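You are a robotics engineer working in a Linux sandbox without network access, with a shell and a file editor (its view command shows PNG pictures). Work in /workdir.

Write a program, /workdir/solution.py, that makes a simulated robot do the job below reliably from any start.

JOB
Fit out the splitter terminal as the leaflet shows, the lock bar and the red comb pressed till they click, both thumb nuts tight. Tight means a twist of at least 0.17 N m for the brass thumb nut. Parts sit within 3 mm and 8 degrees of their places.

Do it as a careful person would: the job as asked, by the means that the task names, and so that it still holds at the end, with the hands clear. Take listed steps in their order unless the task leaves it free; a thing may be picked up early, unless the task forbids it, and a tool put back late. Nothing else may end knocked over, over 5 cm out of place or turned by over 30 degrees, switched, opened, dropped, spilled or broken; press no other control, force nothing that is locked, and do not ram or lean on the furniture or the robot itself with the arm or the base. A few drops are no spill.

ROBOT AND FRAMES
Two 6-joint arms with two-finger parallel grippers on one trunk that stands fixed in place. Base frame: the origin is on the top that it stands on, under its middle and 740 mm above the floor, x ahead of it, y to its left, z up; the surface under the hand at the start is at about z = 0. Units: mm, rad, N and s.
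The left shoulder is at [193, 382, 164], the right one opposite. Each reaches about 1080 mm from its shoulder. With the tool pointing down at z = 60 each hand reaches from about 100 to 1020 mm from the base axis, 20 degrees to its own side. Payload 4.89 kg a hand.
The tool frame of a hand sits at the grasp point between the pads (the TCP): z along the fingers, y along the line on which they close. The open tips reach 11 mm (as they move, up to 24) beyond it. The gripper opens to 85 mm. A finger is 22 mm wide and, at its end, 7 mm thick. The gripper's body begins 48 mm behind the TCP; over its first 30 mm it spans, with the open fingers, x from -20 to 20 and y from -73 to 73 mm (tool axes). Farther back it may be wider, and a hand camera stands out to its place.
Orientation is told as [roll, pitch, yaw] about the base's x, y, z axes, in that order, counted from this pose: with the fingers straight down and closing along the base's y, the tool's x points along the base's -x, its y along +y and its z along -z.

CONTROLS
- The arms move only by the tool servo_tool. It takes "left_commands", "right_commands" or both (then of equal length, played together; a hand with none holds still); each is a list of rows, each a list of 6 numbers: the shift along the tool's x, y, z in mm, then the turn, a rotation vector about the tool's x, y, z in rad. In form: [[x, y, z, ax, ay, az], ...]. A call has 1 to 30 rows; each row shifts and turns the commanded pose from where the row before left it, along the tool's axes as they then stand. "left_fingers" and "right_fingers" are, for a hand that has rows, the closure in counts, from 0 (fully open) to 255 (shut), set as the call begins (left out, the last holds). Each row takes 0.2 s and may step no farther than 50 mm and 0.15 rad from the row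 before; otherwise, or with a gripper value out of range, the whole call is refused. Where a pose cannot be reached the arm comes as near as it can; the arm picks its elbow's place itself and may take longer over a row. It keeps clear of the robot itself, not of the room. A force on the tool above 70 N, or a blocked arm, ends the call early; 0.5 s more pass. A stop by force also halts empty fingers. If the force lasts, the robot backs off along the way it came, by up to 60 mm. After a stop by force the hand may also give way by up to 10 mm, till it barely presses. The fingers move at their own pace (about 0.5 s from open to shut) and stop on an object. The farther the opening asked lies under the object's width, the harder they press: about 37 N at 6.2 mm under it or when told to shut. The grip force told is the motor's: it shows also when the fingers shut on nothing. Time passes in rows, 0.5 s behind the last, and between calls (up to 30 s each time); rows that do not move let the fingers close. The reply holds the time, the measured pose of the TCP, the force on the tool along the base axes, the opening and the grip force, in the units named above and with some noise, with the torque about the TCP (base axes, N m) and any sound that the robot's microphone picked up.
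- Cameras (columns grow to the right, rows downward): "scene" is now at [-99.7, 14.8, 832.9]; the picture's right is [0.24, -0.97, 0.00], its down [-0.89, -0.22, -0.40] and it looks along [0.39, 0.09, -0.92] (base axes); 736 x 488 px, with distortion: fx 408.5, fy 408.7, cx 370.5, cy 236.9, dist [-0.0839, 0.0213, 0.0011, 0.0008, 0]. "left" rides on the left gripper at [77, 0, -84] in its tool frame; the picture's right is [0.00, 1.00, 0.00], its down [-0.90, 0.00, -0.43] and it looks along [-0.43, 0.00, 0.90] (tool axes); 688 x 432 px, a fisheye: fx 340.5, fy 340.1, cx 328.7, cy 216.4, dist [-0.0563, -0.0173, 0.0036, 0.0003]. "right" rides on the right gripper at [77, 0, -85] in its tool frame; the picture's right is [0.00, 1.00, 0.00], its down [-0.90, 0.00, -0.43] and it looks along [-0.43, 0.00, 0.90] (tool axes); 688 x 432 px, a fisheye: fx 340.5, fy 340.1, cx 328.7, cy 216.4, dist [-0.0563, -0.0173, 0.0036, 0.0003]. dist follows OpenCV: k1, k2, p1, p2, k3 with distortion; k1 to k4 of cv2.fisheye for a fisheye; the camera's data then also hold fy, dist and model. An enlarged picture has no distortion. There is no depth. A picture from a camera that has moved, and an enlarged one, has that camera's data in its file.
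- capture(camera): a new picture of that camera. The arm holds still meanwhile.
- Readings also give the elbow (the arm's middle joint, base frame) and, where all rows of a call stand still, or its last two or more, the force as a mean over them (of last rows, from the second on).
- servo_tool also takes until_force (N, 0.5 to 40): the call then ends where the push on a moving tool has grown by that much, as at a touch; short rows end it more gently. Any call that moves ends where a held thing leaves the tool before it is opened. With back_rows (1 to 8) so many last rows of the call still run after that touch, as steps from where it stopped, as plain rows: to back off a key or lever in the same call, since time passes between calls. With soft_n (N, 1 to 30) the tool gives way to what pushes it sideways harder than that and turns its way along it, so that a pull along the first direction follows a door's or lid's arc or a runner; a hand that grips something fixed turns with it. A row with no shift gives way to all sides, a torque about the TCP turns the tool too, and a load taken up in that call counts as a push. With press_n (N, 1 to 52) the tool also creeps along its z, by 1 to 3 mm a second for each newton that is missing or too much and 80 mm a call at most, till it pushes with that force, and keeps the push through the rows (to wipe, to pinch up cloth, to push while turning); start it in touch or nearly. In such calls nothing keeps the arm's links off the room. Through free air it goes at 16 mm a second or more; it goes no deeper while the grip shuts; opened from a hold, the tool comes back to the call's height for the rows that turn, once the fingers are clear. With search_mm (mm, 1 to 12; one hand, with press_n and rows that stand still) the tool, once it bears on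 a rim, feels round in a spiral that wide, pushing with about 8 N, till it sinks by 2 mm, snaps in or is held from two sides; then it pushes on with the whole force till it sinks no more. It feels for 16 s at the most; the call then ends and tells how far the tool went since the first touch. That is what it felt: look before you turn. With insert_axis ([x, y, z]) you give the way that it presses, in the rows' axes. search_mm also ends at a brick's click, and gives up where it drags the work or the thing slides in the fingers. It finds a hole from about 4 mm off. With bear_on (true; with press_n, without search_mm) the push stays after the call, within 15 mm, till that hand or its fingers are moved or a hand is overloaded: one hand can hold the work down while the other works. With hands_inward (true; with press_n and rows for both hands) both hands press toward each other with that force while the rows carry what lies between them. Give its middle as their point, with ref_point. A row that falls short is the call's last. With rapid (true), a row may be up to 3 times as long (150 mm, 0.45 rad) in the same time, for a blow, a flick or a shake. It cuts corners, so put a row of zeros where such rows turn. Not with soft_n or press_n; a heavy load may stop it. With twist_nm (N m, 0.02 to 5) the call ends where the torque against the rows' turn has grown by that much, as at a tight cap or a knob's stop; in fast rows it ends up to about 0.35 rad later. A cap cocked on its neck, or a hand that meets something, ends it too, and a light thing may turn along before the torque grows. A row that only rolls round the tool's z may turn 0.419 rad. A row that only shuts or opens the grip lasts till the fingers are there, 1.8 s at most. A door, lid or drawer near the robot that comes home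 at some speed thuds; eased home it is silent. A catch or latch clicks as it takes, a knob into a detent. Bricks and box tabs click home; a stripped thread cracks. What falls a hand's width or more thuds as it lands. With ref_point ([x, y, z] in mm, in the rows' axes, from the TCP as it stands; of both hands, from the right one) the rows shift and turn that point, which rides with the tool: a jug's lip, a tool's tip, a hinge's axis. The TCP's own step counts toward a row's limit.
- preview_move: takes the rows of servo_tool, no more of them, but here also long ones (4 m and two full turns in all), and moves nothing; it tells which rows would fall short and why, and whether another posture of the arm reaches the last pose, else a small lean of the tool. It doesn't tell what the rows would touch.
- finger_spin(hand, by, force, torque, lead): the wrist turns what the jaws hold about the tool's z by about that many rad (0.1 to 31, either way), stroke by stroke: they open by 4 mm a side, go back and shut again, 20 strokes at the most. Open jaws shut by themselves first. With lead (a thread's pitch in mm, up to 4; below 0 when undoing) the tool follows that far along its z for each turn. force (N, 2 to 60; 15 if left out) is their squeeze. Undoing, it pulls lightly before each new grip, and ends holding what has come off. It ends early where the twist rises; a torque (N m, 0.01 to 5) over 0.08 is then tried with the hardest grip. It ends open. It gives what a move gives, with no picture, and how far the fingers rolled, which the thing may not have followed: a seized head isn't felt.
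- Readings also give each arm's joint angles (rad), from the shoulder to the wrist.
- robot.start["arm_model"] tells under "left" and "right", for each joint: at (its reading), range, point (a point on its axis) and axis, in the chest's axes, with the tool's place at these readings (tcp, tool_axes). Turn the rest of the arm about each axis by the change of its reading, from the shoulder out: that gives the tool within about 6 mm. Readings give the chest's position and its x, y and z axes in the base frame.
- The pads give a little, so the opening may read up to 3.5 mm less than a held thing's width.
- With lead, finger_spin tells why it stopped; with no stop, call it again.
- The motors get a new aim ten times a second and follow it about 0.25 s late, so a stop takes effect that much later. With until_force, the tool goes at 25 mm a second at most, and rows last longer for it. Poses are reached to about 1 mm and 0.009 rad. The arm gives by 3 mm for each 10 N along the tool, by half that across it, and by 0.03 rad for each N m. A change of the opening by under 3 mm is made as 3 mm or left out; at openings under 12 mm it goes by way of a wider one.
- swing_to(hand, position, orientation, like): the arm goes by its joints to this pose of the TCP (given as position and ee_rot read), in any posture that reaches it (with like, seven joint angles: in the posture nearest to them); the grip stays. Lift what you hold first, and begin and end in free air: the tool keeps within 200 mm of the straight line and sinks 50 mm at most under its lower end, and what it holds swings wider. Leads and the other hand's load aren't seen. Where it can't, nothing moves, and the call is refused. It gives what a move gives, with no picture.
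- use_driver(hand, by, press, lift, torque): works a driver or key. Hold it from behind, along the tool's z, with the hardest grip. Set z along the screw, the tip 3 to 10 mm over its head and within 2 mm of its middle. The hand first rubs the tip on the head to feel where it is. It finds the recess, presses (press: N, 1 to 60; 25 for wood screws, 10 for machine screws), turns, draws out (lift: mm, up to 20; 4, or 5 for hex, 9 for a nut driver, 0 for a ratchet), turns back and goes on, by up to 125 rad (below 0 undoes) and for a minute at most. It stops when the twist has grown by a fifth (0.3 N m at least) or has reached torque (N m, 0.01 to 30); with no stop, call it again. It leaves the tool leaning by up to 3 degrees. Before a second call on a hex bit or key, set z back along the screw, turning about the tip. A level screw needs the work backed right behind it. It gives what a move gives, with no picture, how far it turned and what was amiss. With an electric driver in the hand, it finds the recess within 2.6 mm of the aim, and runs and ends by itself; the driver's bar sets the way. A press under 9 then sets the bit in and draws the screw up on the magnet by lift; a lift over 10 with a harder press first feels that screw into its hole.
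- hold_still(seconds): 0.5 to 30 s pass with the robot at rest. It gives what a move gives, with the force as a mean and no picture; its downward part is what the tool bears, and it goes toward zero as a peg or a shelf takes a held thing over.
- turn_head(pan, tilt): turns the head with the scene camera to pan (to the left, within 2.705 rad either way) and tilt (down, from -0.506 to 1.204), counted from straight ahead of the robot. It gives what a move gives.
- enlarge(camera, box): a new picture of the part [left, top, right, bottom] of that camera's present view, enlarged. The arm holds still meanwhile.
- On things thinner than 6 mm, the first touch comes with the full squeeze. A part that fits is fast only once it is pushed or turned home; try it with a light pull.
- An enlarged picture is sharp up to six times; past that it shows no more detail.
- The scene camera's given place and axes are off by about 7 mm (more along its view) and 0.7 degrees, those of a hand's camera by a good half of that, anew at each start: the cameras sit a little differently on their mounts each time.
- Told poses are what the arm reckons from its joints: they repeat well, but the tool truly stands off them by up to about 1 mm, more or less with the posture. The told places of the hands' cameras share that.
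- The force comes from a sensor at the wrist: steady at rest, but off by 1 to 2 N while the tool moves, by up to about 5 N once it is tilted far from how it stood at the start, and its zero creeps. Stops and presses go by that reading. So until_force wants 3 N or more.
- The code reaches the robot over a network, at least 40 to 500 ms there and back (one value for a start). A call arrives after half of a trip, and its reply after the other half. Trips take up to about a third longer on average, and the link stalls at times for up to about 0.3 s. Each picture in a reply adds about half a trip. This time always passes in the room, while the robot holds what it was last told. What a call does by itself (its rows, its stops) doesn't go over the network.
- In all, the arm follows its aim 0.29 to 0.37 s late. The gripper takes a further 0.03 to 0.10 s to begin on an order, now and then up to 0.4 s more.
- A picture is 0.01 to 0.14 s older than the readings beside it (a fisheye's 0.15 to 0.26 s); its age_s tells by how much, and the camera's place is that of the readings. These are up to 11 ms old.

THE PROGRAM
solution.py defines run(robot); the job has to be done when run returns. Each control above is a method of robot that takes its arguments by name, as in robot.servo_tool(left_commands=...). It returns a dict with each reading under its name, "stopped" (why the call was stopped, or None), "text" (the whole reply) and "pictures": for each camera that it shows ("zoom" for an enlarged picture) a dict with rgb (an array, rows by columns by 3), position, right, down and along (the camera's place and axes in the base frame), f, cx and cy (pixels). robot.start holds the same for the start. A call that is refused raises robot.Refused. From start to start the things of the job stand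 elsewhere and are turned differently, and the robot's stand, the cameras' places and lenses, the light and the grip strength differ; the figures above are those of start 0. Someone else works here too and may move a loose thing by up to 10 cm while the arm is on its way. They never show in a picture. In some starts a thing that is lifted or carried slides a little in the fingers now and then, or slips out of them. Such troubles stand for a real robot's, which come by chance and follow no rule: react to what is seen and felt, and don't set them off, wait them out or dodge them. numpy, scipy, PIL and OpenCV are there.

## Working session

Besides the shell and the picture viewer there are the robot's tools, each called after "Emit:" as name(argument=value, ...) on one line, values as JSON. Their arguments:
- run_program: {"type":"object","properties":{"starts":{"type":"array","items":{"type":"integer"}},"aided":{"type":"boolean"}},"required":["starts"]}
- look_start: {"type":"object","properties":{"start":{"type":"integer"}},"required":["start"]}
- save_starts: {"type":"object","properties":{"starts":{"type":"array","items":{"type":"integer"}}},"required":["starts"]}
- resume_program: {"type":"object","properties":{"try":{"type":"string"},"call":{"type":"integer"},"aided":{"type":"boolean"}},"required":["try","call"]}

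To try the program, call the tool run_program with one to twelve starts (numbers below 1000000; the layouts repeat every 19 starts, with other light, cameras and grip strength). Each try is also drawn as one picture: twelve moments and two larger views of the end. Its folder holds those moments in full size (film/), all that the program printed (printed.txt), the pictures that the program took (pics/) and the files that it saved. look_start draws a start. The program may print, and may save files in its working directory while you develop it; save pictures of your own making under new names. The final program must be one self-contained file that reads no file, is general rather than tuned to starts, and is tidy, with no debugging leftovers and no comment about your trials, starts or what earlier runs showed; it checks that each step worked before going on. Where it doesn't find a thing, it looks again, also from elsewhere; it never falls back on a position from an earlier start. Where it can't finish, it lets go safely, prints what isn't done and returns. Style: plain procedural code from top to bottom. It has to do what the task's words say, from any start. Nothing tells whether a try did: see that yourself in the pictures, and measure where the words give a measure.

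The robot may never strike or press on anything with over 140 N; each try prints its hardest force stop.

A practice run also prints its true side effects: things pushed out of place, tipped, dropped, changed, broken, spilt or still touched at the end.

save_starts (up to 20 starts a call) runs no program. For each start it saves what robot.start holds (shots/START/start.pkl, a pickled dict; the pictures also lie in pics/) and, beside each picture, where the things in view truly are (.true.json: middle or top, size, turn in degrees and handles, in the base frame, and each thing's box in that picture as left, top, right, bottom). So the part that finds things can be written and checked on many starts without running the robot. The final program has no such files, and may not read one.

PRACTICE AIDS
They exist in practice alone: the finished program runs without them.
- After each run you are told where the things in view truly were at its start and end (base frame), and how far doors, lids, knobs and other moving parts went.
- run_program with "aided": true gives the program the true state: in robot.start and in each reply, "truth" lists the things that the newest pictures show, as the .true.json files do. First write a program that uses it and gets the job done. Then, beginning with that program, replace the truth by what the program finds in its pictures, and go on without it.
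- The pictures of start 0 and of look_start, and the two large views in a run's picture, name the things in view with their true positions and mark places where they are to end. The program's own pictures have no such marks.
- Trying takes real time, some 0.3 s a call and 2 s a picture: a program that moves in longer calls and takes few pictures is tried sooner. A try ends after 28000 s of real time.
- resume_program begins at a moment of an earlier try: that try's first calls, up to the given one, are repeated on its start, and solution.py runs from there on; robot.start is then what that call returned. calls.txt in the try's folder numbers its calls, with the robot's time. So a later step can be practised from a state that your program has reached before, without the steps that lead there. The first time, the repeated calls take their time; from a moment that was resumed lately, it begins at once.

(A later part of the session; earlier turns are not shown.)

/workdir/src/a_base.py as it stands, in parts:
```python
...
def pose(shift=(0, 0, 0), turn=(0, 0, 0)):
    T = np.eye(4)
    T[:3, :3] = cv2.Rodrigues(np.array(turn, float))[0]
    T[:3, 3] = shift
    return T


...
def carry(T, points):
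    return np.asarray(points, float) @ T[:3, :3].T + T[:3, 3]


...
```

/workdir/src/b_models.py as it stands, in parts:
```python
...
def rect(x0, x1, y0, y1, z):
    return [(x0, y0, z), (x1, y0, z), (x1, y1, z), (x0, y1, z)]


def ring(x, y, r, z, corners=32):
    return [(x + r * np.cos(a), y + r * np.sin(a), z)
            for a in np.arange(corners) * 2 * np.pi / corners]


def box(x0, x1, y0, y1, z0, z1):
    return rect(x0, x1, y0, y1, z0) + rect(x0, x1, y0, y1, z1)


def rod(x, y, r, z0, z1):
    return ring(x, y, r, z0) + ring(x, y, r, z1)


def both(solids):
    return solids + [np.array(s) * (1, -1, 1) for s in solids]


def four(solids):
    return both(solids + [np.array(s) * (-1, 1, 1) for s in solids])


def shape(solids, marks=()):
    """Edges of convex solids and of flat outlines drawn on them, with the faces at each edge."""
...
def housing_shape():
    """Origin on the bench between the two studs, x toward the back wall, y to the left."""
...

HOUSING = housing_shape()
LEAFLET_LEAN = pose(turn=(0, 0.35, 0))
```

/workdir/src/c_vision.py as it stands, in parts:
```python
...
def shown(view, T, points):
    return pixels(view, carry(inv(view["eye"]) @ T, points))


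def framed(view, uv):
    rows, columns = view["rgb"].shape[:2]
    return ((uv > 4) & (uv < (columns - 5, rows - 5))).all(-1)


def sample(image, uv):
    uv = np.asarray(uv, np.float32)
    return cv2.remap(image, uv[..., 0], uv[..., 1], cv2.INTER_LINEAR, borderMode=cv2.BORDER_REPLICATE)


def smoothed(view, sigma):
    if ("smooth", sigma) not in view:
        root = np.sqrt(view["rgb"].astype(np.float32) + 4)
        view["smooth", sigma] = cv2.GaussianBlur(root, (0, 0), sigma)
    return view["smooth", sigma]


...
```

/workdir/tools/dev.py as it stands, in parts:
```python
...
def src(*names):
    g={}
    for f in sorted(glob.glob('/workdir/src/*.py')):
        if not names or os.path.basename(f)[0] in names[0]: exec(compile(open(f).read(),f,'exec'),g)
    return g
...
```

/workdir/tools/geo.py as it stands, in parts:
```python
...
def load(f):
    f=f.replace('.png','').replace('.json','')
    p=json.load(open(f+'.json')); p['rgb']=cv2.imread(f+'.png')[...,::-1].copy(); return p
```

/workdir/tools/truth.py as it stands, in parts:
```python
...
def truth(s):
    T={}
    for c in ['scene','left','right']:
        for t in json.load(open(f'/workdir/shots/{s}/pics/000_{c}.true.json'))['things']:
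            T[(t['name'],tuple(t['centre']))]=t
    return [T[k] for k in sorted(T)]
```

```bash
cd /workdir && cat tools/dims.py | head -70; cat tools/truth.py tools/pm.py; ls meas runs runs/013_start7; cat runs/013_start7/printed.txt | head -50
```

```text
from fit0 import *
import glob,pickle
from types import SimpleNamespace as NS
def joint(build,D,free,pics,Ms,reaches,sigp=(5,5,5,.03,.03,.03),sd=3,fixpose=False):
    """fit dims and per-view poses"""
    D=dict(D);Ms=list(Ms)
    for reach in reaches:
        m=shape(*build(NS(**D))); dV=[(verts(*build(NS(**{**D,k:D[k]+.01})))-m['V'])/.01 for k in free]
        n=len(free);N=n+6*len(pics);rows=[]
        for i,(p,M) in enumerate(zip(pics,Ms)):
            o=measure(m,p,M,reach*p.get('rs',1),hide=p.get('hide',()))
            f=lambda P,v=np.zeros(6):((projc(p,app(M@twist(v),P))-o['uv'])*o['n']).sum(1)
            r=f(o['P']);J=np.zeros((len(r),N))
            for k in range(n): J[:,k]=(f(o['P']+.01*at(dV[k],o['e'],o['t']))-r)/.01
            for k,h in enumerate(np.diag([.01]*3+[1e-4]*3)): J[:,n+6*i+k]=(f(o['P'],h)-r)/h.sum()
            rows.append((J/p.get('rs',1),r/p.get('rs',1),o['w']))
        J,r,w0=[np.concatenate(x) for x in zip(*rows)];dx=np.zeros(N);pr=np.diag(1/np.r_[[sd]*n,list(sigp)*len(pics)]**2)
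        for c in(1,.6,.4,.3):
            w=w0/(1+((r+J@dx)/(c*reach*.7))**2)**2/(.35*reach)**2/4
            A=J.T@(J*w[:,None])+pr;dx=-np.linalg.solve(A,J.T@(w*r))
        for k in range(n): D[free[k]]+=dx[k]
        Ms=[M@twist(dx[n+6*i:n+6*i+6]) for i,M in enumerate(Ms)]
    s=np.sqrt(np.diag(np.linalg.inv(A)))
    print(' '.join('%s=%.2f(%.2f)'%(k,D[k],s[i]) for i,k in enumerate(free)), 'inl %.2f'%((w0*(np.abs(r+J@dx)<1)).sum()/w0.sum()))
    return D,Ms
def cone(x,y,r,z0,z1,c,h=None): return ring(x,y,r,z0)+ring(x,y,r,z1-(h or c))+ring(x,y,r-c,z1)
def housing(d):
    S=both([cone(0,d.sy,d.sr,d.fz,d.sz,d.sc),cone(d.px,d.py,d.pr,d.fz,d.pz,d.pc,d.ph),cone(d.rx,d.ny,d.nr,d.tz,d.nz,d.nc)])
    S+=four([rect(d.bx,d.bx+d.bt,d.by0,d.by,d.fz)+rect(d.bx,d.bx+d.bt,d.by0,d.by,d.bz-d.bh)+rect(d.bx+d.bc,d.bx+d.bt,d.by0,d.by,d.bz),
             rect(d.bx0,d.bx+d.bt,d.by,d.by+d.bt,d.fz)+rect(d.bx0,d.bx+d.bt,d.by,d.by+d.bt,d.bz-d.bh)+rect(d.bx0,d.bx+d.bt,d.by+d.bc,d.by+d.bt,d.bz)])
    S+=[box(d.rx-d.rw,d.rx+d.rw,-d.re,d.re,d.fz,d.rz)]
    for k in range(-3,4):
        y0,y1=(k-.5)*d.pitch+d.hw,(k+.5)*d.pitch-d.hw
        a,b=(-d.re if k==-3 else y0+d.el),(d.re if k==3 else y1-d.el)
        S+=[box(d.rx-d.rw,d.rx+d.rw,a,b,d.rz,d.tz)]
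        for s in(-1,1):
            for e,i,o in((y0,a,1),(y1,b,-1)):
                if abs(k)==3 and k*o<0: continue
                xo,xi=d.rx+s*d.rw,d.rx+s*d.sw
                S+=[rect(xi,xo,e,i,d.rz)+rect(xi,xo,e,i,d.tz-d.ch)+rect(xi+s*d.cx,xo,e+o*d.cy,i,d.tz)]
    def wall(y0,y1,c0,c1): return rect(d.xb,d.xb+d.wt,y0,y1,d.fz)+rect(d.xb,d.xb+d.wt,y0,y1,d.wz-d.gh)+rect(d.xb+d.wc,d.xb+d.wt-d.wc,y0+c0,y1-c1,d.wz)
    a=d.gy-d.gw
    S+=both([rect(d.xs,d.xb+d.wt,d.wy,d.wy+d.wt2,d.fz)+rect(d.xs,d.xb+d.wt,d.wy,d.wy+d.wt2,d.wz2),wall(d.gy+d.gw,d.wy,d.gc,0),box(d.xb,d.xb+d.wt,d.gy-d.gw,d.gy+d.gw,d.fz,d.gz)])
    S+=[wall(-a,a,d.gc,d.gc),box(d.xf,d.xf+d.wt3,-d.wy,d.wy,d.fz,d.lz)]
    return S,[]
HD=dict(fz=3,sy=60,sr=3,sz=53,sc=1,px=0,py=110,pr=6,pz=17,pc=2,ph=3,rx=-86,ny=134,nr=2,nz=28,nc=.8,tz=18,bx=23.7,by=40.7,bt=3.3,bz=9,bh=2,bc=1.5,bx0=12,by0=25,rw=5,re=140,rz=9,pitch=44,hw=13.5,el=5,sw=1.7,cx=1.3,cy=1.3,ch=2.5,xf=-117,xb=65,wt=3,wy=141,wz=33,gy=48,gw=9,gc=1.3,gh=2,gz=18,lz=12)
def tipz(w): return 11+np.sqrt(57.1**2-(w/2-4.9)**2)-43
def finger_hide(w,camtool):
    t=tipz(w);S=both([box(-12.5,12.5,w/2-1,w/2+9,t-40,t+1.5),rect(-15,15,w/2+3,w/2+18,t-22)+rect(-20,20,w/2-2,w/2+34,t-50)+rect(-20,20,0,73,-70)])
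    return [(ConvexHull(s).equations,camtool) for s in S]
def ba(build,D,free,pics,X,H,dev,reaches,sd=1,sdev=(.3,.3,.3,.001,.001,.001),sX=(3,3,3,.01,.01,.01),sH=(5,5,5,.003,.003,.05),verbose=True):
    D=dict(D);dev=dict(dev);st=sorted({p['st'] for p in pics});n=len(free);N=n+12+6*len(st)
    for s in st: dev.setdefault(s,np.zeros(6))
    for reach in reaches:
        m=shape(*build(NS(**D))); dV=[(verts(*build(NS(**{**D,k:D[k]+.01})))-m['V'])/.01 for k in free]
        A=np.zeros((N,N));rows=[]
        for p in pics:
            C=campose(p);i=n+12+6*st.index(p['st']);z=np.zeros(6)
            G=lambda a=z,b=z,c=z:inv(C@twist(dev[p['st']]+c)@X@twist(a))@H@twist(b)
            rs=min(max(1,p['f']/600),3) if reach>3 else min(max(1,p['f']/1000),2)
            o=measure(m,p,G(),reach*rs,hide=p.get('hide',()),px=6*rs)
            if len(o['P'])<5: continue
            f=lambda P,M:((projc(p,app(M,P))-o['uv'])*o['n']).sum(1)/rs
            M=G();r=f(o['P'],M);J=np.zeros((len(r),N),np.float32)
            for k in range(n): J[:,k]=(f(o['P']+.01*at(dV[k],o['e'],o['t']),M)-r)/.01
            for k,h in enumerate(np.diag([.01]*3+[1e-4]*3)):
                J[:,n+k]=(f(o['P'],G(a=h))-r)/h.sum();J[:,n+6+k]=(f(o['P'],G(b=h))-r)/h.sum();J[:,i+k]=(f(o['P'],G(c=h))-r)/h.sum()
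            rows.append((J,r,o['w']))
        J,r,w0=[np.concatenate(x) for x in zip(*rows)];J=J.astype(float);dx=np.zeros(N);pr=1/np.r_[[sd]*n,sX,sH,list(sdev)*len(st)]**2
        x0=np.r_[np.zeros(n+12),np.concatenate([dev[s] for s in st])]
import json
def truth(s):
    T={}
    for c in ['scene','left','right']:
        for t in json.load(open(f'/workdir/shots/{s}/pics/000_{c}.true.json'))['things']:
            T[(t['name'],tuple(t['centre']))]=t
    return [T[k] for k in sorted(T)]
import sys,pickle,numpy as np,cv2
out=sys.argv[1];cols=int(sys.argv[2]);size=int(sys.argv[3]);g=float(sys.argv[4])
ims=[]
for f in sys.argv[5:]:
    im=pickle.load(open(f,'rb'))['rgb'][...,::-1] if f.endswith('pkl') else cv2.imread(f)
    im=(255*(im/255.)**g).astype(np.uint8); im=cv2.resize(im,(size,int(size*im.shape[0]/im.shape[1])),interpolation=cv2.INTER_AREA)
    cv2.putText(im,f.split('/')[-1][:-4],(3,14),0,.5,(0,255,255),1); ims.append(im)
h=max(i.shape[0] for i in ims); M=np.zeros((h*((len(ims)+cols-1)//cols),size*cols,3),np.uint8)
for k,i in enumerate(ims): M[h*(k//cols):h*(k//cols)+i.shape[0],size*(k%cols):size*(k%cols+1)]=i
cv2.imwrite(out,M)
meas:
HL.pk
bar0.pkl
bar1.pkl
bounds.pk
cass0.pkl
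cass1.pkl
comb0.pkl
comb1.pkl
cover0.pkl
cover1.pkl
drum0.pkl
drum1.pkl
endpost0.pkl
endpost1.pkl
fing0.pkl
fing1.pkl
fing2.pkl
fing3.pkl
fing4.pkl
fing5.pkl
green0.pkl
green1.pkl
grom0.pkl
grom1.pkl
h1.pk
h2.pk
h3.pk
l0.pkl
l1.pkl
l2.pkl
l3.pkl
mast0.pkl
notch0.pkl
notch1.pkl
nut0.pkl
nut1.pkl
peg0.pkl
peg1.pkl
post0.pkl
post1.pkl
probe.pk
r0.pkl
r1.pkl
r2.pkl
r3.pkl
r4.pkl
sc0.pkl
sc1.pkl
sc2.pkl
sc3.pkl
sc4.pkl
side0.pkl
side1.pkl
side2.pkl
spacer0.pkl
spacer1.pkl
split0.pkl
split1.pkl
stud0.pkl
stud1.pkl

runs:
002_start0
003_start0
004_start0
005_start0
006_start0
007_start1
008_start0
010_start0
011_start0
012_start0
012_start18
013_start1
013_start11
013_start13
013_start2
013_start3
013_start5
013_start7
013_start9

runs/013_start7:
calls.txt
film
film.png
left0.pkl
left1.pkl
left2.pkl
mid.pkl
pics
printed.txt
right0.pkl
right1.pkl
solution.py
state.pk
tile0.pkl
tile1.pkl
tile2.pkl
tile3.pkl
tile4.pkl
tile5.pkl
wide.pkl
right [ -1.07  -0.12 -11.17   4.93  -6.79   3.24] [337.11 -20.6    0.19   0.41  -0.5    0.94] 2.2
left [ 3.97  0.4   5.87  1.6  -0.66 -1.16] [335.33 -20.79   0.13   0.01  -0.75   0.17] 1.2
True True True True
True
True
scene [ 1.3  16.55 10.4   7.43  2.05  2.21]
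```

```bash
cd /workdir && python -c "
import json,glob
f=sorted(glob.glob('shots/7/pics/*scene*.true.json'))[0]
d=json.load(open(f));print(json.dumps(d)[:2500])"; ls shots/7 shots/7/pics
```

```text
{"time_s": 0.0, "things": [{"name": "black splitter block", "centre": [526.0, 377.0, 7.0], "size": [80.0, 46.0, 14.0], "yaw": -109.0, "tilt": 0, "foot_top_z": [0.0, 14.0], "box": [249, 149, 281, 172]}, {"name": "green duplex adapter", "centre": [107.0, 151.0, 5.0], "size": [35.0, 27.0, 9.0], "yaw": -32.0, "tilt": 0, "foot_top_z": [0.0, 9.0], "box": [309, 301, 326, 316]}, {"name": "green duplex adapter", "centre": [367.0, 195.0, 5.0], "size": [35.0, 27.0, 9.0], "yaw": -110.0, "tilt": 0, "foot_top_z": [0.0, 9.0], "box": [310, 205, 324, 219]}, {"name": "green duplex adapter", "centre": [148.0, 318.0, 5.0], "size": [35.0, 27.0, 9.0], "yaw": 36.0, "tilt": 0, "foot_top_z": [0.0, 9.0]}, {"name": "blue duplex adapter", "centre": [177.0, 9.0, 5.0], "size": [35.0, 27.0, 9.0], "yaw": 94.0, "tilt": 0, "foot_top_z": [0.0, 9.0], "box": [373, 279, 387, 292]}, {"name": "blue duplex adapter", "centre": [424.0, 508.0, 5.0], "size": [35.0, 27.0, 9.0], "yaw": 9.0, "tilt": 0, "foot_top_z": [0.0, 9.0], "box": [207, 181, 218, 193]}, {"name": "routing drum", "centre": [254.0, 508.0, 10.0], "size": [52.0, 52.0, 20.0], "yaw": -18.0, "tilt": 0, "foot_top_z": [0.0, 20.0], "box": [181, 229, 203, 249]}, {"name": "cable grommet", "centre": [461.0, 251.0, 8.0], "size": [24.0, 14.0, 16.0], "yaw": 7.0, "tilt": 0, "foot_top_z": [0.0, 16.0], "box": [300, 177, 306, 187]}, {"name": "tray spacer", "centre": [227.0, -234.0, 9.0], "size": [16.0, 16.0, 18.0], "yaw": 104.0, "tilt": 0, "foot_top_z": [0.0, 18.0], "box": [475, 270, 483, 279]}, {"name": "routing drum", "centre": [353.0, 306.0, 10.0], "size": [52.0, 52.0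, 20.0], "yaw": -34.0, "tilt": 0, "foot_top_z": [0.0, 20.0], "box": [265, 202, 284, 222]}, {"name": "cable grommet", "centre": [353.0, 426.0, 8.0], "size": [24.0, 14.0, 16.0], "yaw": -100.0, "tilt": 0, "foot_top_z": [0.0, 16.0], "box": [226, 205, 239, 214]}, {"name": "tray spacer", "centre": [209.0, -305.0, 9.0], "size": [16.0, 16.0, 18.0], "yaw": 30.0, "tilt": 0, "foot_top_z": [0.0, 18.0], "box": [504, 280, 513, 288]}, {"name": "cream splice cassette", "centre": [334.0, -258.0, 6.0], "size": [140.0, 56.0, 11.0], "yaw": -152.0, "tilt": 0, "foot_top_z": [0.0, 11.0], "box": [463, 211, 511, 265]}, {"name": "clear cassette cover", "centre": [477.0, -513.0, 8.0], "size": [140.0, 56.0, 15.0], "yaw": -92.0, "tilt": 0, "foot_top_z": [0.0, 15.0], "box": [547, 191, 575, 207]}, {"name": "orange lock bar", "centre": [451.0, 9.0, 5.0], "size": [270.0, 12.0, 10.0], "yaw": 102.0, "tilt": 0, "foot_top_z
shots/7:
pics
start.pkl

shots/7/pics:
000_left.json
000_left.png
000_left.true.json
000_right.json
000_right.png
000_right.true.json
000_scene.json
000_scene.png
000_scene.true.json
```

```bash
cd /workdir && sed -n 70,105p tools/dims.py; rm -f v/*; python tools/pm.py v/a.png 4 480 0.6 meas/{bar0,cass0,comb0,cover0,drum0,green0,grom0,nut0,spacer0,split0,cass1,cover1,comb1,green1,grom1,nut1}.pkl; python tools/pm.py v/b.png 2 900 0.6 runs/013_start7/{mid,tile1,tile2,tile5}.pkl
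```

```text
        x0=np.r_[np.zeros(n+12),np.concatenate([dev[s] for s in st])]
        for c in(1,.6,.4,.3):
            w=w0/(1+((r+J@dx)/(c*reach*.7))**2)**2/(.35*reach)**2/4
            A=J.T@(J*w[:,None])+np.diag(pr);dx=-np.linalg.solve(A,J.T@(w*r)+pr*x0)
        for k in range(n): D[free[k]]+=dx[k]
        X=X@twist(dx[n:n+6]);H=H@twist(dx[n+6:n+12])
        for i,s in enumerate(st): dev[s]=dev[s]+dx[n+12+6*i:n+18+6*i]
    s=np.sqrt(np.diag(np.linalg.inv(A)))
    if verbose: print(' '.join('%s=%.2f'%(k,D[k])+('?' if s[i]>.3 else '') for i,k in enumerate(free)), 'inl %.2f'%((w0*(np.abs(r+J@dx)<1)).sum()/w0.sum()))
    for p in pics: p['M']=inv(campose(p)@twist(dev[p['st']])@X)@H
    return D,X,H,dev
def vec(T): return np.r_[T[:3,3],1000*Rot.from_matrix(T[:3,:3]).as_rotvec()].round(2)
def coarse(m,p,M,rad,yaws,hide=()):
    scale=p['f']/np.linalg.norm(M[:3,3]); s=max(1.,scale*.5); img=cv2.GaussianBlur(np.sqrt(p['rgb'].astype(np.float32)+4),(0,0),s)
    gx,gy=cv2.Sobel(img,-1,1,0)*s/8,cv2.Sobel(img,-1,0,1)*s/8; best=(-1,)
    g=np.arange(-rad,rad+.01,.7);off=np.array([(x,y,0) for x in g for y in g]); sh=projc(p,app(M,off))-projc(p,M[:3,3])
    for a in yaws:
        Ma=M@pose([0,0,0],rotz(a));e,t,w=samples(m,p,Ma,scale*2,hide);uv=projc(p,app(Ma,at(m['V'],e,t)))
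        tg=projc(p,app(Ma,at(m['V'],e,t+.01)))-uv;tg/=np.linalg.norm(tg,axis=1)[:,None]
        q=(uv[None]+sh[:,None]).astype(np.float32);f=lambda I:cv2.remap(I,q[...,0],q[...,1],cv2.INTER_LINEAR)
        sc=np.minimum(np.linalg.norm(f(gx)*tg[:,1,None]-f(gy)*tg[:,0,None],axis=2),.8)@w/w.sum();k=sc.argmax()
        if sc[k]>best[0]: best=(sc[k],M@pose(off[k],rotz(a)))
    return best[1]
def sym(a,b,z): return rect(-a,a,-b,b,z)
def cyl(r,z0,z1,x=0): return ring(x,0,r,z0)+ring(x,0,r,z1)
PM=dict(
green=(lambda d:([box(-d.a,d.a,-d.b,d.b,0,d.h),box(d.a,d.e,-d.t,d.t,0,d.h),box(-d.e,-d.a,-d.t,d.t,0,d.h)],[]),dict(b=13.5,a=12.8,h=9.4,e=17.4,t=1.4),(266,648,-1)),
drum=(lambda d:([cyl(d.r,d.z,d.h),cyl(d.r2,0,d.z)],[ring(0,0,d.a,d.h),ring(0,0,d.b,d.h),ring(0,0,d.c,d.h)]),dict(r=26,z=18,h=20,r2=23,a=21,b=10,c=6.5),(399,438,0)),
split=(lambda d:([box(-d.a,d.a,-d.b,d.b,0,d.h)],[sym(d.c,d.e,d.h)]),dict(a=40,b=23,h=14,c=30,e=15),(367,321,76)),
grom=(lambda d:([box(-d.a,d.a,d.t,d.b,0,d.h),box(-d.a,d.a,-d.b,-d.t,0,d.h),box(-d.c,d.c,-d.t,d.t,0,d.h)],[]),dict(a=12,b=7,h=16,t=1.9,c=8.1),(254,320,130)),
bar=(lambda d:([box(-d.a,d.a,-d.b,d.b,0,d.h)],[ring(-d.c,0,d.r,d.h),ring(d.c,0,d.r,d.h)]),dict(a=135,b=6,h=10,c=129,r=2.5),(387,110,-84)),
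comb=(lambda d:([box(-d.a,d.a,-d.b,d.b,0,d.z)]+[box(-d.a,d.a,y-d.t,y+d.t,d.z,d.h) for y in np.linspace(-d.b+d.t,d.b-d.t,7)],[]),dict(a=20,b=12,h=8,z=3,t=.6),(134,-35,57)),
cass=(lambda d:([box(-d.a,d.a,d.b-d.t,d.b,0,d.h),box(-d.a,d.a,-d.b,d.t-d.b,0,d.h),box(d.a-d.t,d.a,d.t-d.b,d.b-d.t,0,d.h),box(-d.a,d.t-d.a,d.t-d.b,d.b-d.t,0,d.h),box(d.t-d.a,d.a-d.t,d.t-d.b,d.b-d.t,0,d.z),cyl(d.r,d.z,d.h2,d.c),cyl(d.r,d.z,d.h2,-d.c)]+four([box(d.p,d.p+d.u,d.q0,d.q+d.u,d.z,d.z2),box(d.p0,d.p,d.q,d.q+d.u,d.z,d.z2)]),[ring(-d.c,0,d.r2,d.h2),ring(d.c,0,d.r2,d.h2)]),dict(a=70,b=28,h=11,t=2.5,z=2,r=7,c=58,h2=11,r2=3.5,p=20.4,q=12.4,u=2.5,q0=7,p0=12,z2=6),(80,-146,-85)),
cover=(lambda d:([box(-d.a,d.a,-d.b,d.b,0,d.z),sym(d.p,d.q,d.z)+sym(d.p,d.q,d.h-d.k)+sym(d.p-d.k,d.q-d.k,d.h)],[ring(-d.c,0,d.r,d.z),ring(d.c,0,d.r,d.z)]),dict(a=70,b=28,z=2,p=12,q=6,h=15,k=1,c=58,r=3.5),(307,-137,-87)),
nut=(lambda d:([cyl(d.r,0,d.h)],[ring(0,0,d.c,d.h)]),dict(r=12.2,h=18,c=3.2),(379,-275,0)),
spacer=(lambda d:([cyl(d.r,0,d.h)],[ring(0,0,d.c,d.h)]),dict(r=8,h=18,c=3.5),(472,-168,0)))
```

View /workdir/v/a.png

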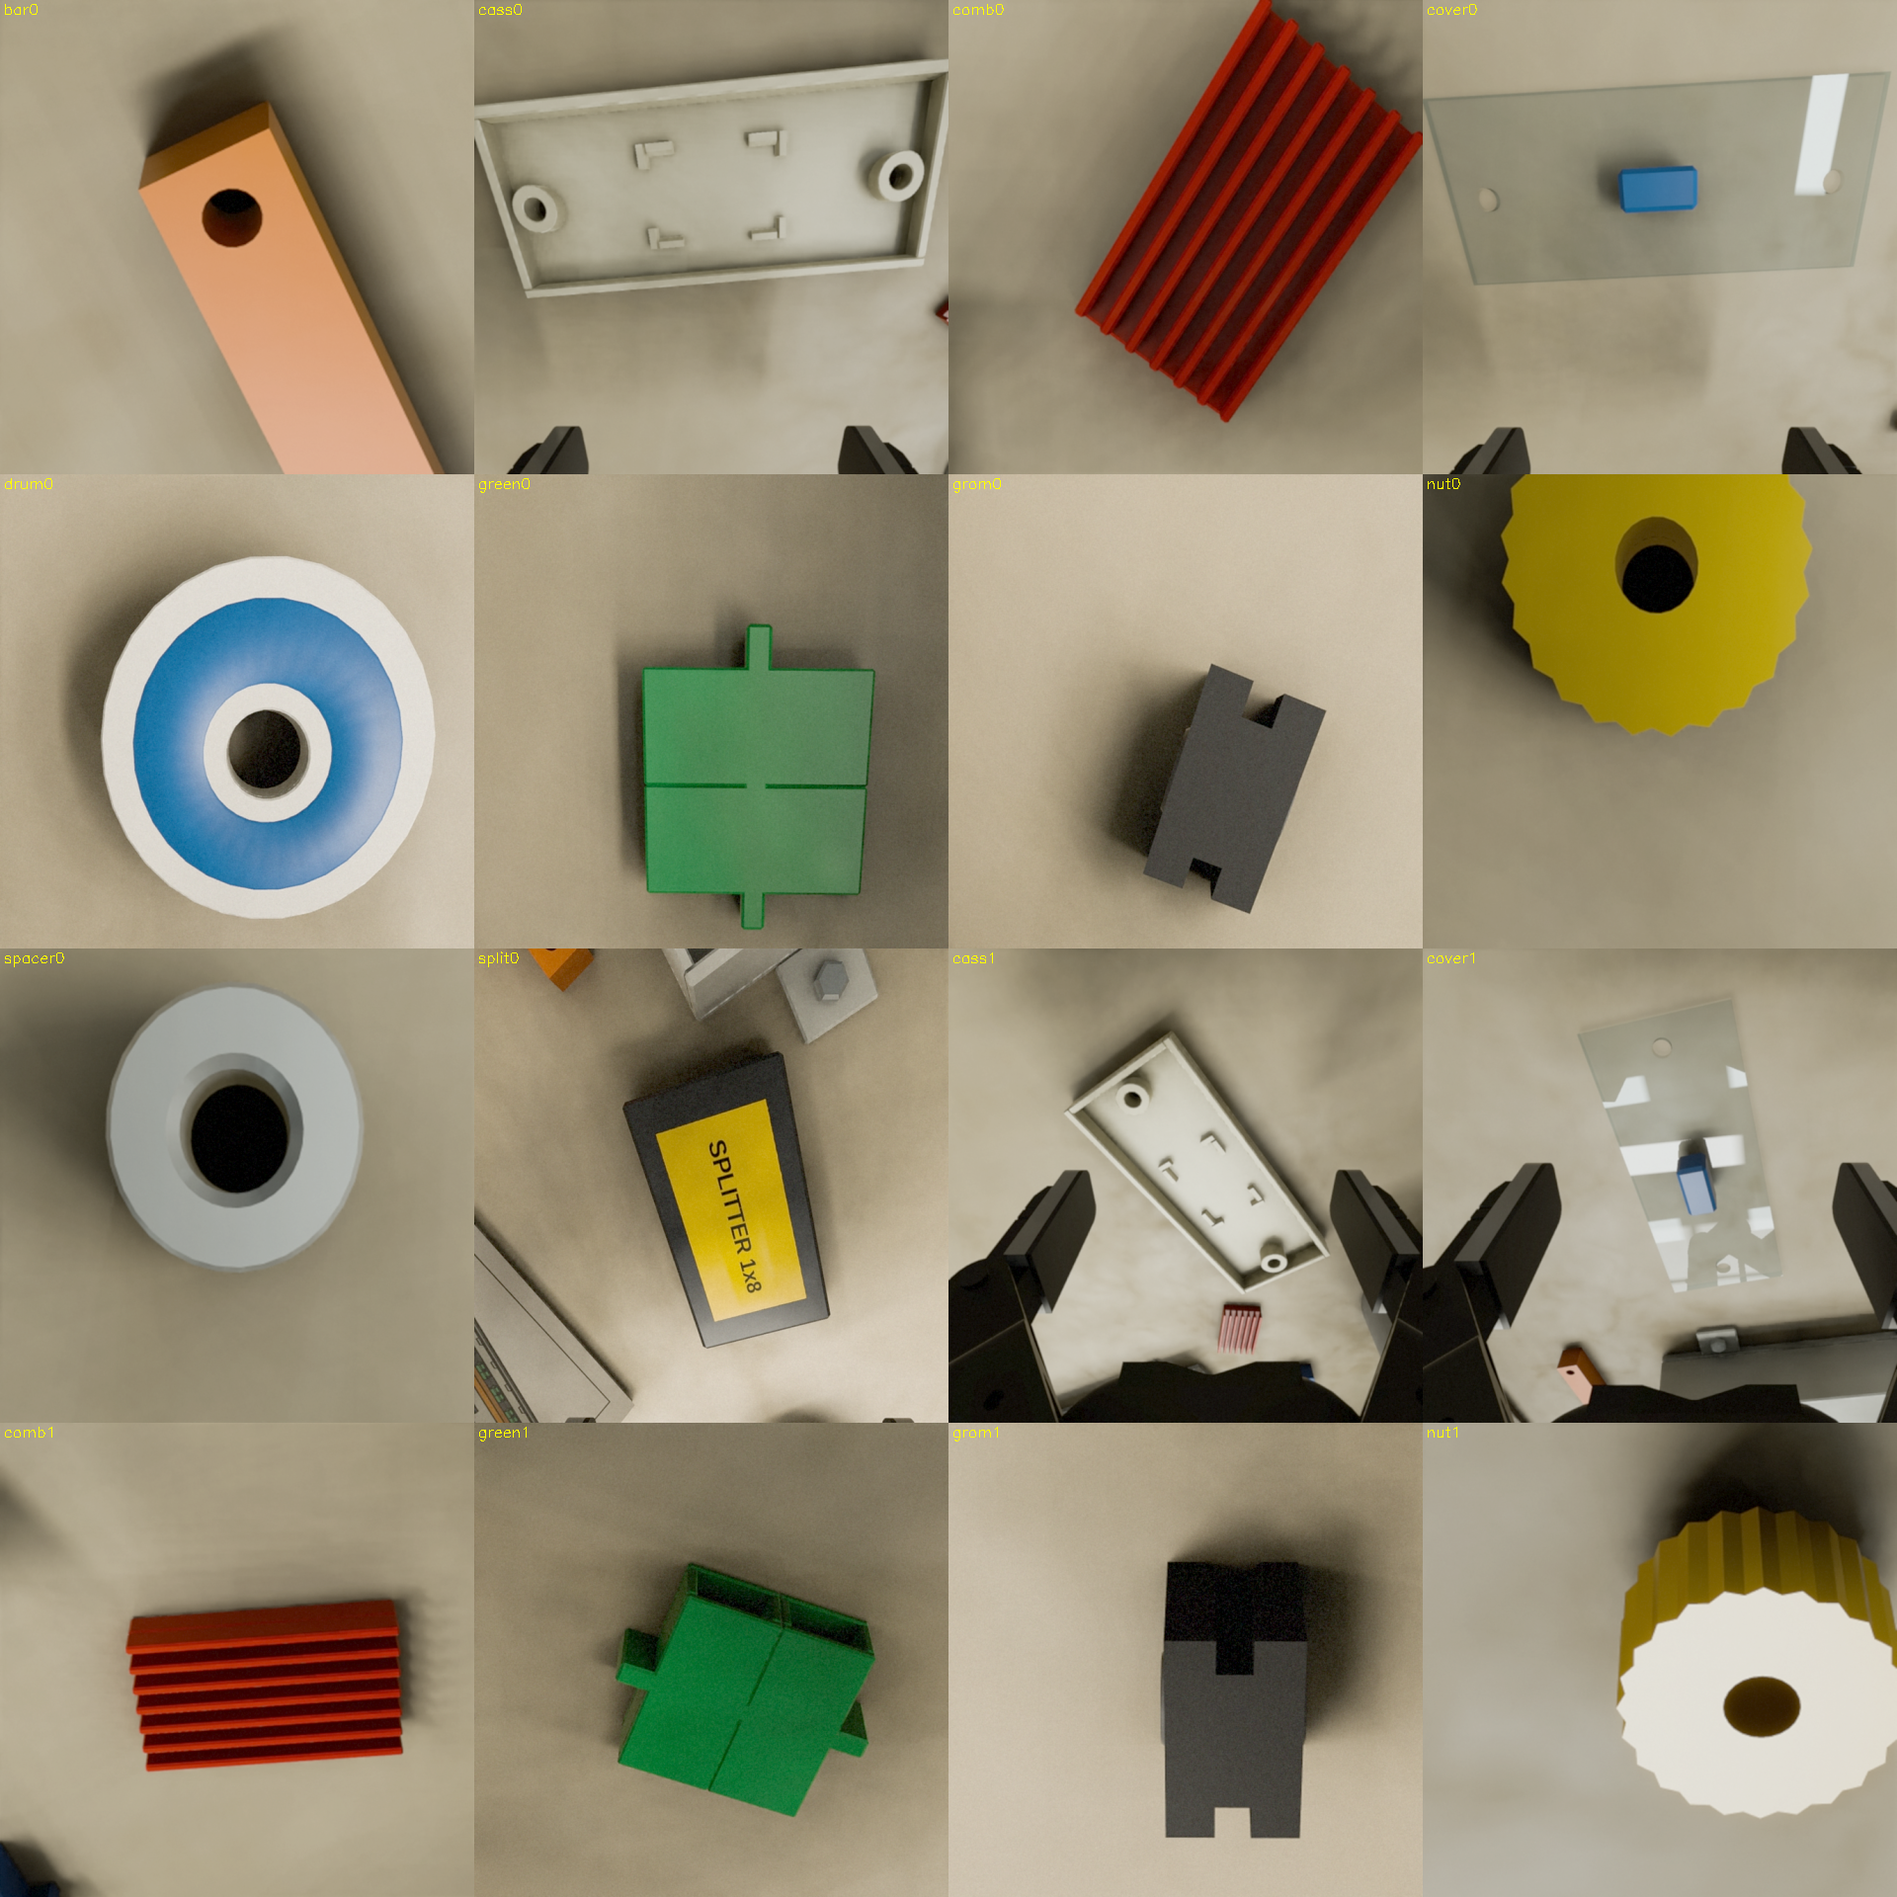

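View /workdir/v/b.png

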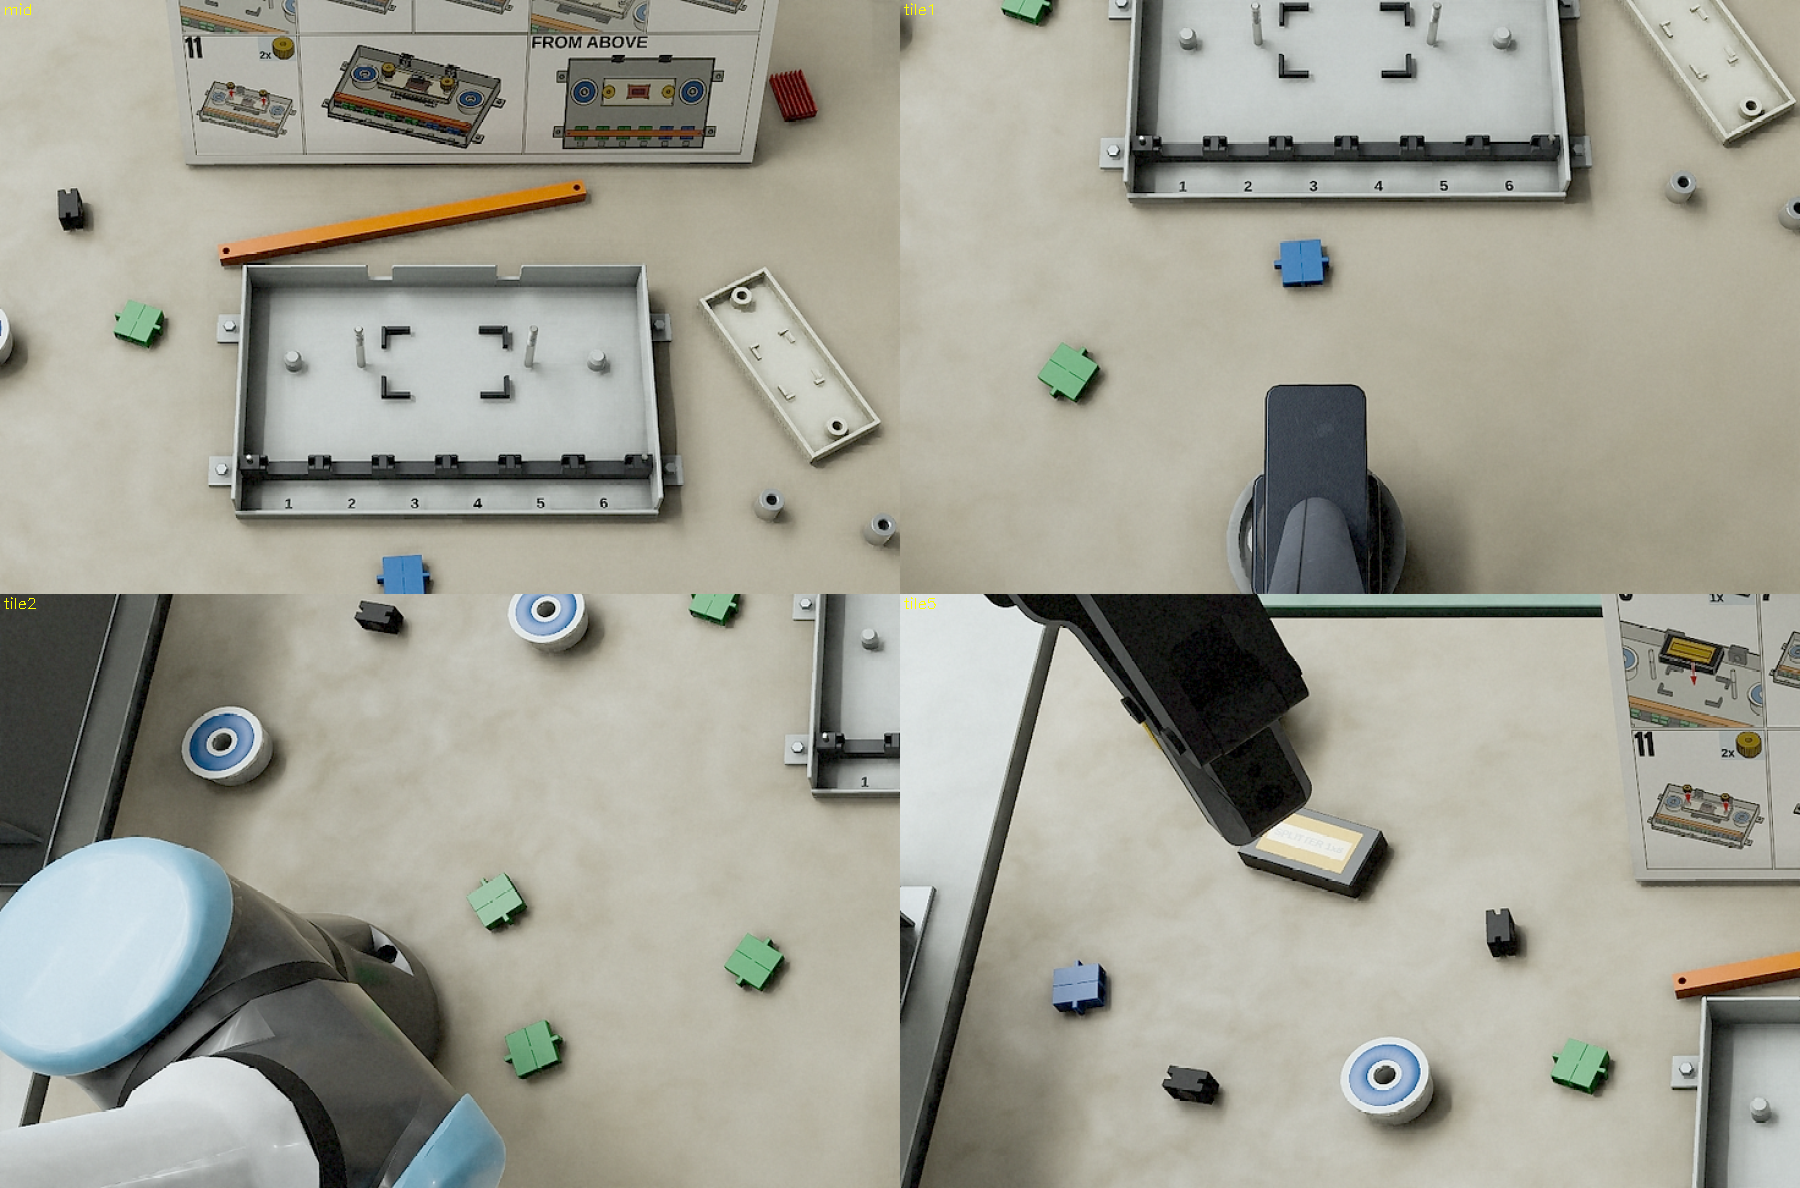

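```bash
cd /workdir && python - <<'E'
s=open('src/b_models.py').read()
s=s[:s.index('HOUSING = housing_shape()')]
s+='''def slab(x, y, z0, z1):
    return box(-x, x, -y, y, z0, z1)


def holes(x, r, z):
    return [ring(-x, 0, r, z), ring(x, 0, r, z)]


def part_kind(solids, marks=(), turns=True):
    """Origin in the middle of the underside, x the long way. The jaws close along y."""
    kind = shape(solids, marks)
    kind.size, kind.turns = np.vstack(solids).max(0), turns
    return kind


HOUSING = housing_shape()
ADAPTER = [slab(12.7, 13.5, 0, 9.2), box(12.7, 17.2, -1.2, 1.2, 0, 9.2), box(-17.2, -12.7, -1.2, 1.2, 0, 9.2)]
KINDS = {
    "green adapter": part_kind(ADAPTER),
    "blue adapter": part_kind(ADAPTER),
    "lock bar": part_kind([slab(135, 6, 0, 10)], holes(129.2, 2.5, 10)),
    "grommet": part_kind(both([box(-12, 12, 1.9, 7, 0, 16)]) + [slab(8.1, 1.9, 0, 16)]),
    "drum": part_kind([rod(0, 0, 26, 18.5, 20), rod(0, 0, 23, 0, 18.5)],
                      [ring(0, 0, r, 20) for r in (21, 10, 6.4)], turns=False),
    "splitter": part_kind([slab(40, 23, 0, 14)], [rect(-30.2, 30.2, -16.2, 16.2, 14)]),
    "spacer": part_kind([rod(0, 0, 8, 0, 18)], [ring(0, 0, 4.1, 18)], turns=False),
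    "cassette": part_kind(
        both([box(-70, 70, 25, 28, 0, 11.3)]) + [box(67, 70, -25, 25, 0, 11.3), box(-70, -67, -25, 25, 0, 11.3),
                                                 slab(67, 25, 0, 2), rod(58, 0, 7, 2, 11.3), rod(-58, 0, 7, 2, 11.3)]
        + four([box(20.6, 23.1, 7, 15, 2, 6.7), box(12, 20.6, 12.6, 15, 2, 6.7)]), holes(58, 3.5, 11.3)),
    "comb": part_kind([slab(20, 12.1, 0, 7)]),
    "cover": part_kind([slab(70, 28, 0, 2.5), slab(12, 6, 2.5, 14) + rect(-11, 11, -5, 5, 15)], holes(58, 3.5, 2.5)),
    "thumb nut": part_kind([rod(0, 0, 12, 4, 18)], [ring(0, 0, 3.3, 18)], turns=False)}
LEAFLET_LEAN = pose(turn=(0, 0.35, 0))
'''
open('src/b_models.py','w').write(s)
E
cat > tools/d1.py <<'E'
from dev import *
from truth import truth
G=src('abcd');globals().update({k:v for k,v in G.items() if not k.startswith('__')})
def edge_spots(view, area, kind, least=0.3, grain=1.5):
    z=kind.size[2]
    x, y = np.meshgrid(np.arange(*area[:2], grain), np.arange(*area[2:], grain))
    points = np.stack([x, y, 0 * x + z], -1)
    uv = shown(view, np.eye(4), points)
    top=sample(smoothed(view,0.8),uv)
    gx,gy=(cv2.Sobel(top,-1,1-k,k)/8 for k in (0,1))
    field=((gx+1j*gy)**2).sum(2)
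    field=field/(np.abs(field)+0.04)*framed(view,uv)
    ends=kind.ends[(kind.ends[:,:,2]>z-0.1).all(1)][:,:,:2]@(1,1j)
    n=np.ceil(np.abs(ends[:,1]-ends[:,0])).astype(int)
    at=np.concatenate([np.linspace(a,b,2*k+1)[1::2] for (a,b),k in zip(ends,n)])
    way=np.repeat(-(ends[:,1]-ends[:,0])**2/np.abs(ends[:,1]-ends[:,0]),n)/np.repeat(n,n)
    way=way/np.abs(way).sum()
    R=np.abs(at).max(); turns=np.linspace(0,np.pi,int(R*np.pi/2.5) if kind.turns else 1,endpoint=False)
    m=int(R/grain)+2
    best=np.zeros(x.shape,np.float32);turn=np.zeros(x.shape)
    fr,fi=field.real.astype(np.float32),field.imag.astype(np.float32)
    for a in turns:
        p=at*np.exp(1j*a)/grain+m*(1+1j);K=np.zeros((2*m+1,2*m+1),complex)
        np.add.at(K,(np.rint(p.imag).astype(int),np.rint(p.real).astype(int)),way*np.exp(2j*a))
        s=cv2.filter2D(fr,-1,K.real,borderType=0)+cv2.filter2D(fi,-1,K.imag,borderType=0)
        turn[s>best]=a;best=np.maximum(best,s)
    peaks=np.argwhere((best>=cv2.dilate(best,np.ones((13,13))))&(best>least))
    peaks=sorted(map(tuple,peaks),key=lambda at:-best[at])
    return [(best[at],*points[at][:2],turn[at]) for at in peaks]
NAMES={'green':'green adapter','blue d':'blue adapter','lock':'lock bar','grommet':'grommet','drum':'drum','splitter b':'splitter','spacer':'spacer','cream':'cassette','comb':'comb','cover':'cover','nut':'thumb nut'}
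def nm(n): return [v for k,v in NAMES.items() if k in n]
if __name__=='__main__':
  for st in sys.argv[1:]:
    d=glob.glob(f'/workdir/runs/01[23]_start{st}')[0];H=pickle.load(open(d+'/state.pk','rb'))[0];TR=[(nm(t['name'])[0],t) for t in truth(int(st)) if nm(t['name'])]
    out={k:[] for k in KINDS};t0=time.time()
    for k,(x,y) in enumerate(itertools.product((-170,160),(-340,0,340))):
        v=pickle.load(open(f'{d}/tile{k}.pkl','rb'));c=carry(H,(x,y,0))
        for name,kind in KINDS.items():
            if name=='blue adapter': continue
            for s,px,py,a in edge_spots(v,(c[0]-200,c[0]+200,c[1]-260,c[1]+260),kind)[:8]:
                ok=[n for n,t in TR if np.hypot(t['centre'][0]-px,t['centre'][1]-py)<6 and n[-5:]==name[-5:]]
                out[name].append((s,bool(ok),px,py))
    print(st,'%.1fs'%(time.time()-t0))
    for name in out: print('  ',name,sum(n[-5:]==name[-5:] for n,t in TR),' '.join('%d%s'%(100*s,'*'*ok) for s,ok,_,_ in sorted(out[name])[::-1][:16]))
E
cd tools && python d1.py 7 1 2
```

```text
7 35.2s
   green adapter 5 67* 67* 65* 65 64* 61* 61* 60* 51 48 48 46 46 46 46 45
   blue adapter 5 
   lock bar 2 95* 87 85 85 85 85 84 84 84 82 74 66 65 63 63 61
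   grommet 2 68 68 67 67 67 67 66 66 66 66 66 66 66 66 66 66
   drum 2 98* 97* 65* 50 46 45 45 44 44 44 44 44 41 41 41 37
   splitter 0 67 54 54 52 51 51 50 49 49 48 48 47 46 46 46 46
   spacer 2 89 88 86 86 85 83 82* 82 81* 81 81* 81 81 74 73 68
   cassette 1 64* 57* 51 49* 49 49 48 48 48 48 47 46 45 43 39 39
   comb 0 74 70 70 67 66 65 64 64 63 63 63 63 62 61 61 61
   cover 1 78 76 76 75* 74 73 73 73 72 71 71 71 69 69 68 68
   thumb nut 1 88* 84* 82 76 76 73 70 69 64 63 62 61 60 57 54 52
1 34.8s
   green adapter 6 71* 64* 64* 64* 63* 56 52 51* 47 47 47 46 46 45 45 44*
   blue adapter 6 
   lock bar 2 97* 82 82 81 80 80 80 79 79 73 64 64 62 58 58 58
   grommet 2 70 68 68 67 67 67 67 67 67 67 66 66 66 66 66 66
   drum 2 97* 97* 97* 77* 50 49 49 48 45 43 43 42 42 42 37 36
   splitter 0 89 54 53 52 50 50 50 50 49 49 49 49 48 47 46 46
   spacer 2 92 91 91 90 89 85 83 81 80 79 78* 75 75* 73 69 68
   cassette 1 89* 55 54 50 50 47 47 46 46 46 46 46 46 45 43 43
   comb 0 81 68 67 67 66 65 64 63 61 61 61 60 60 60 60 60
   cover 1 77 74* 73 72 71 70 70 70 67 67 67 67 67 67 67 66
   thumb nut 0 87 86 86 84 83 83 77 61 61 61 60 60 59 56 55 55
2 32.5s
   green adapter 6 67* 66* 65* 64* 62* 62* 61* 59* 59* 50 49 48 48 48 46 45
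   blue adapter 6 
   lock bar 2 94* 88 85 85 85 81 81 81 80 79 71 66 63 62 62 59
   grommet 2 69 69 69 68 68 68 67 67 67 67 67 67 67 67 67 67
   drum 2 97* 97* 97* 49 48 47 45 43 42 41 41 41 39 39 38 38
   splitter 0 71 51 51 51 50 50 49 49 48 48 48 47 47 47 46 46
   spacer 2 90 89 87 86 86 85 83 81 78* 77* 77 75 75 67 66 64
   cassette 1 80* 50 49 49 48 48 47 47 47 46 44 44 43 42 41 41
   comb 0 82 69 67 67 67 66 65 65 63 63 63 62 61 60 60 59
   cover 1 80* 78 77* 76 76 74 74 72 71 70 69 69 69 68 68 68
   thumb nut 0 88 85 83 82 78 75 74 69 68 64 64 62 59 57 56 55
```

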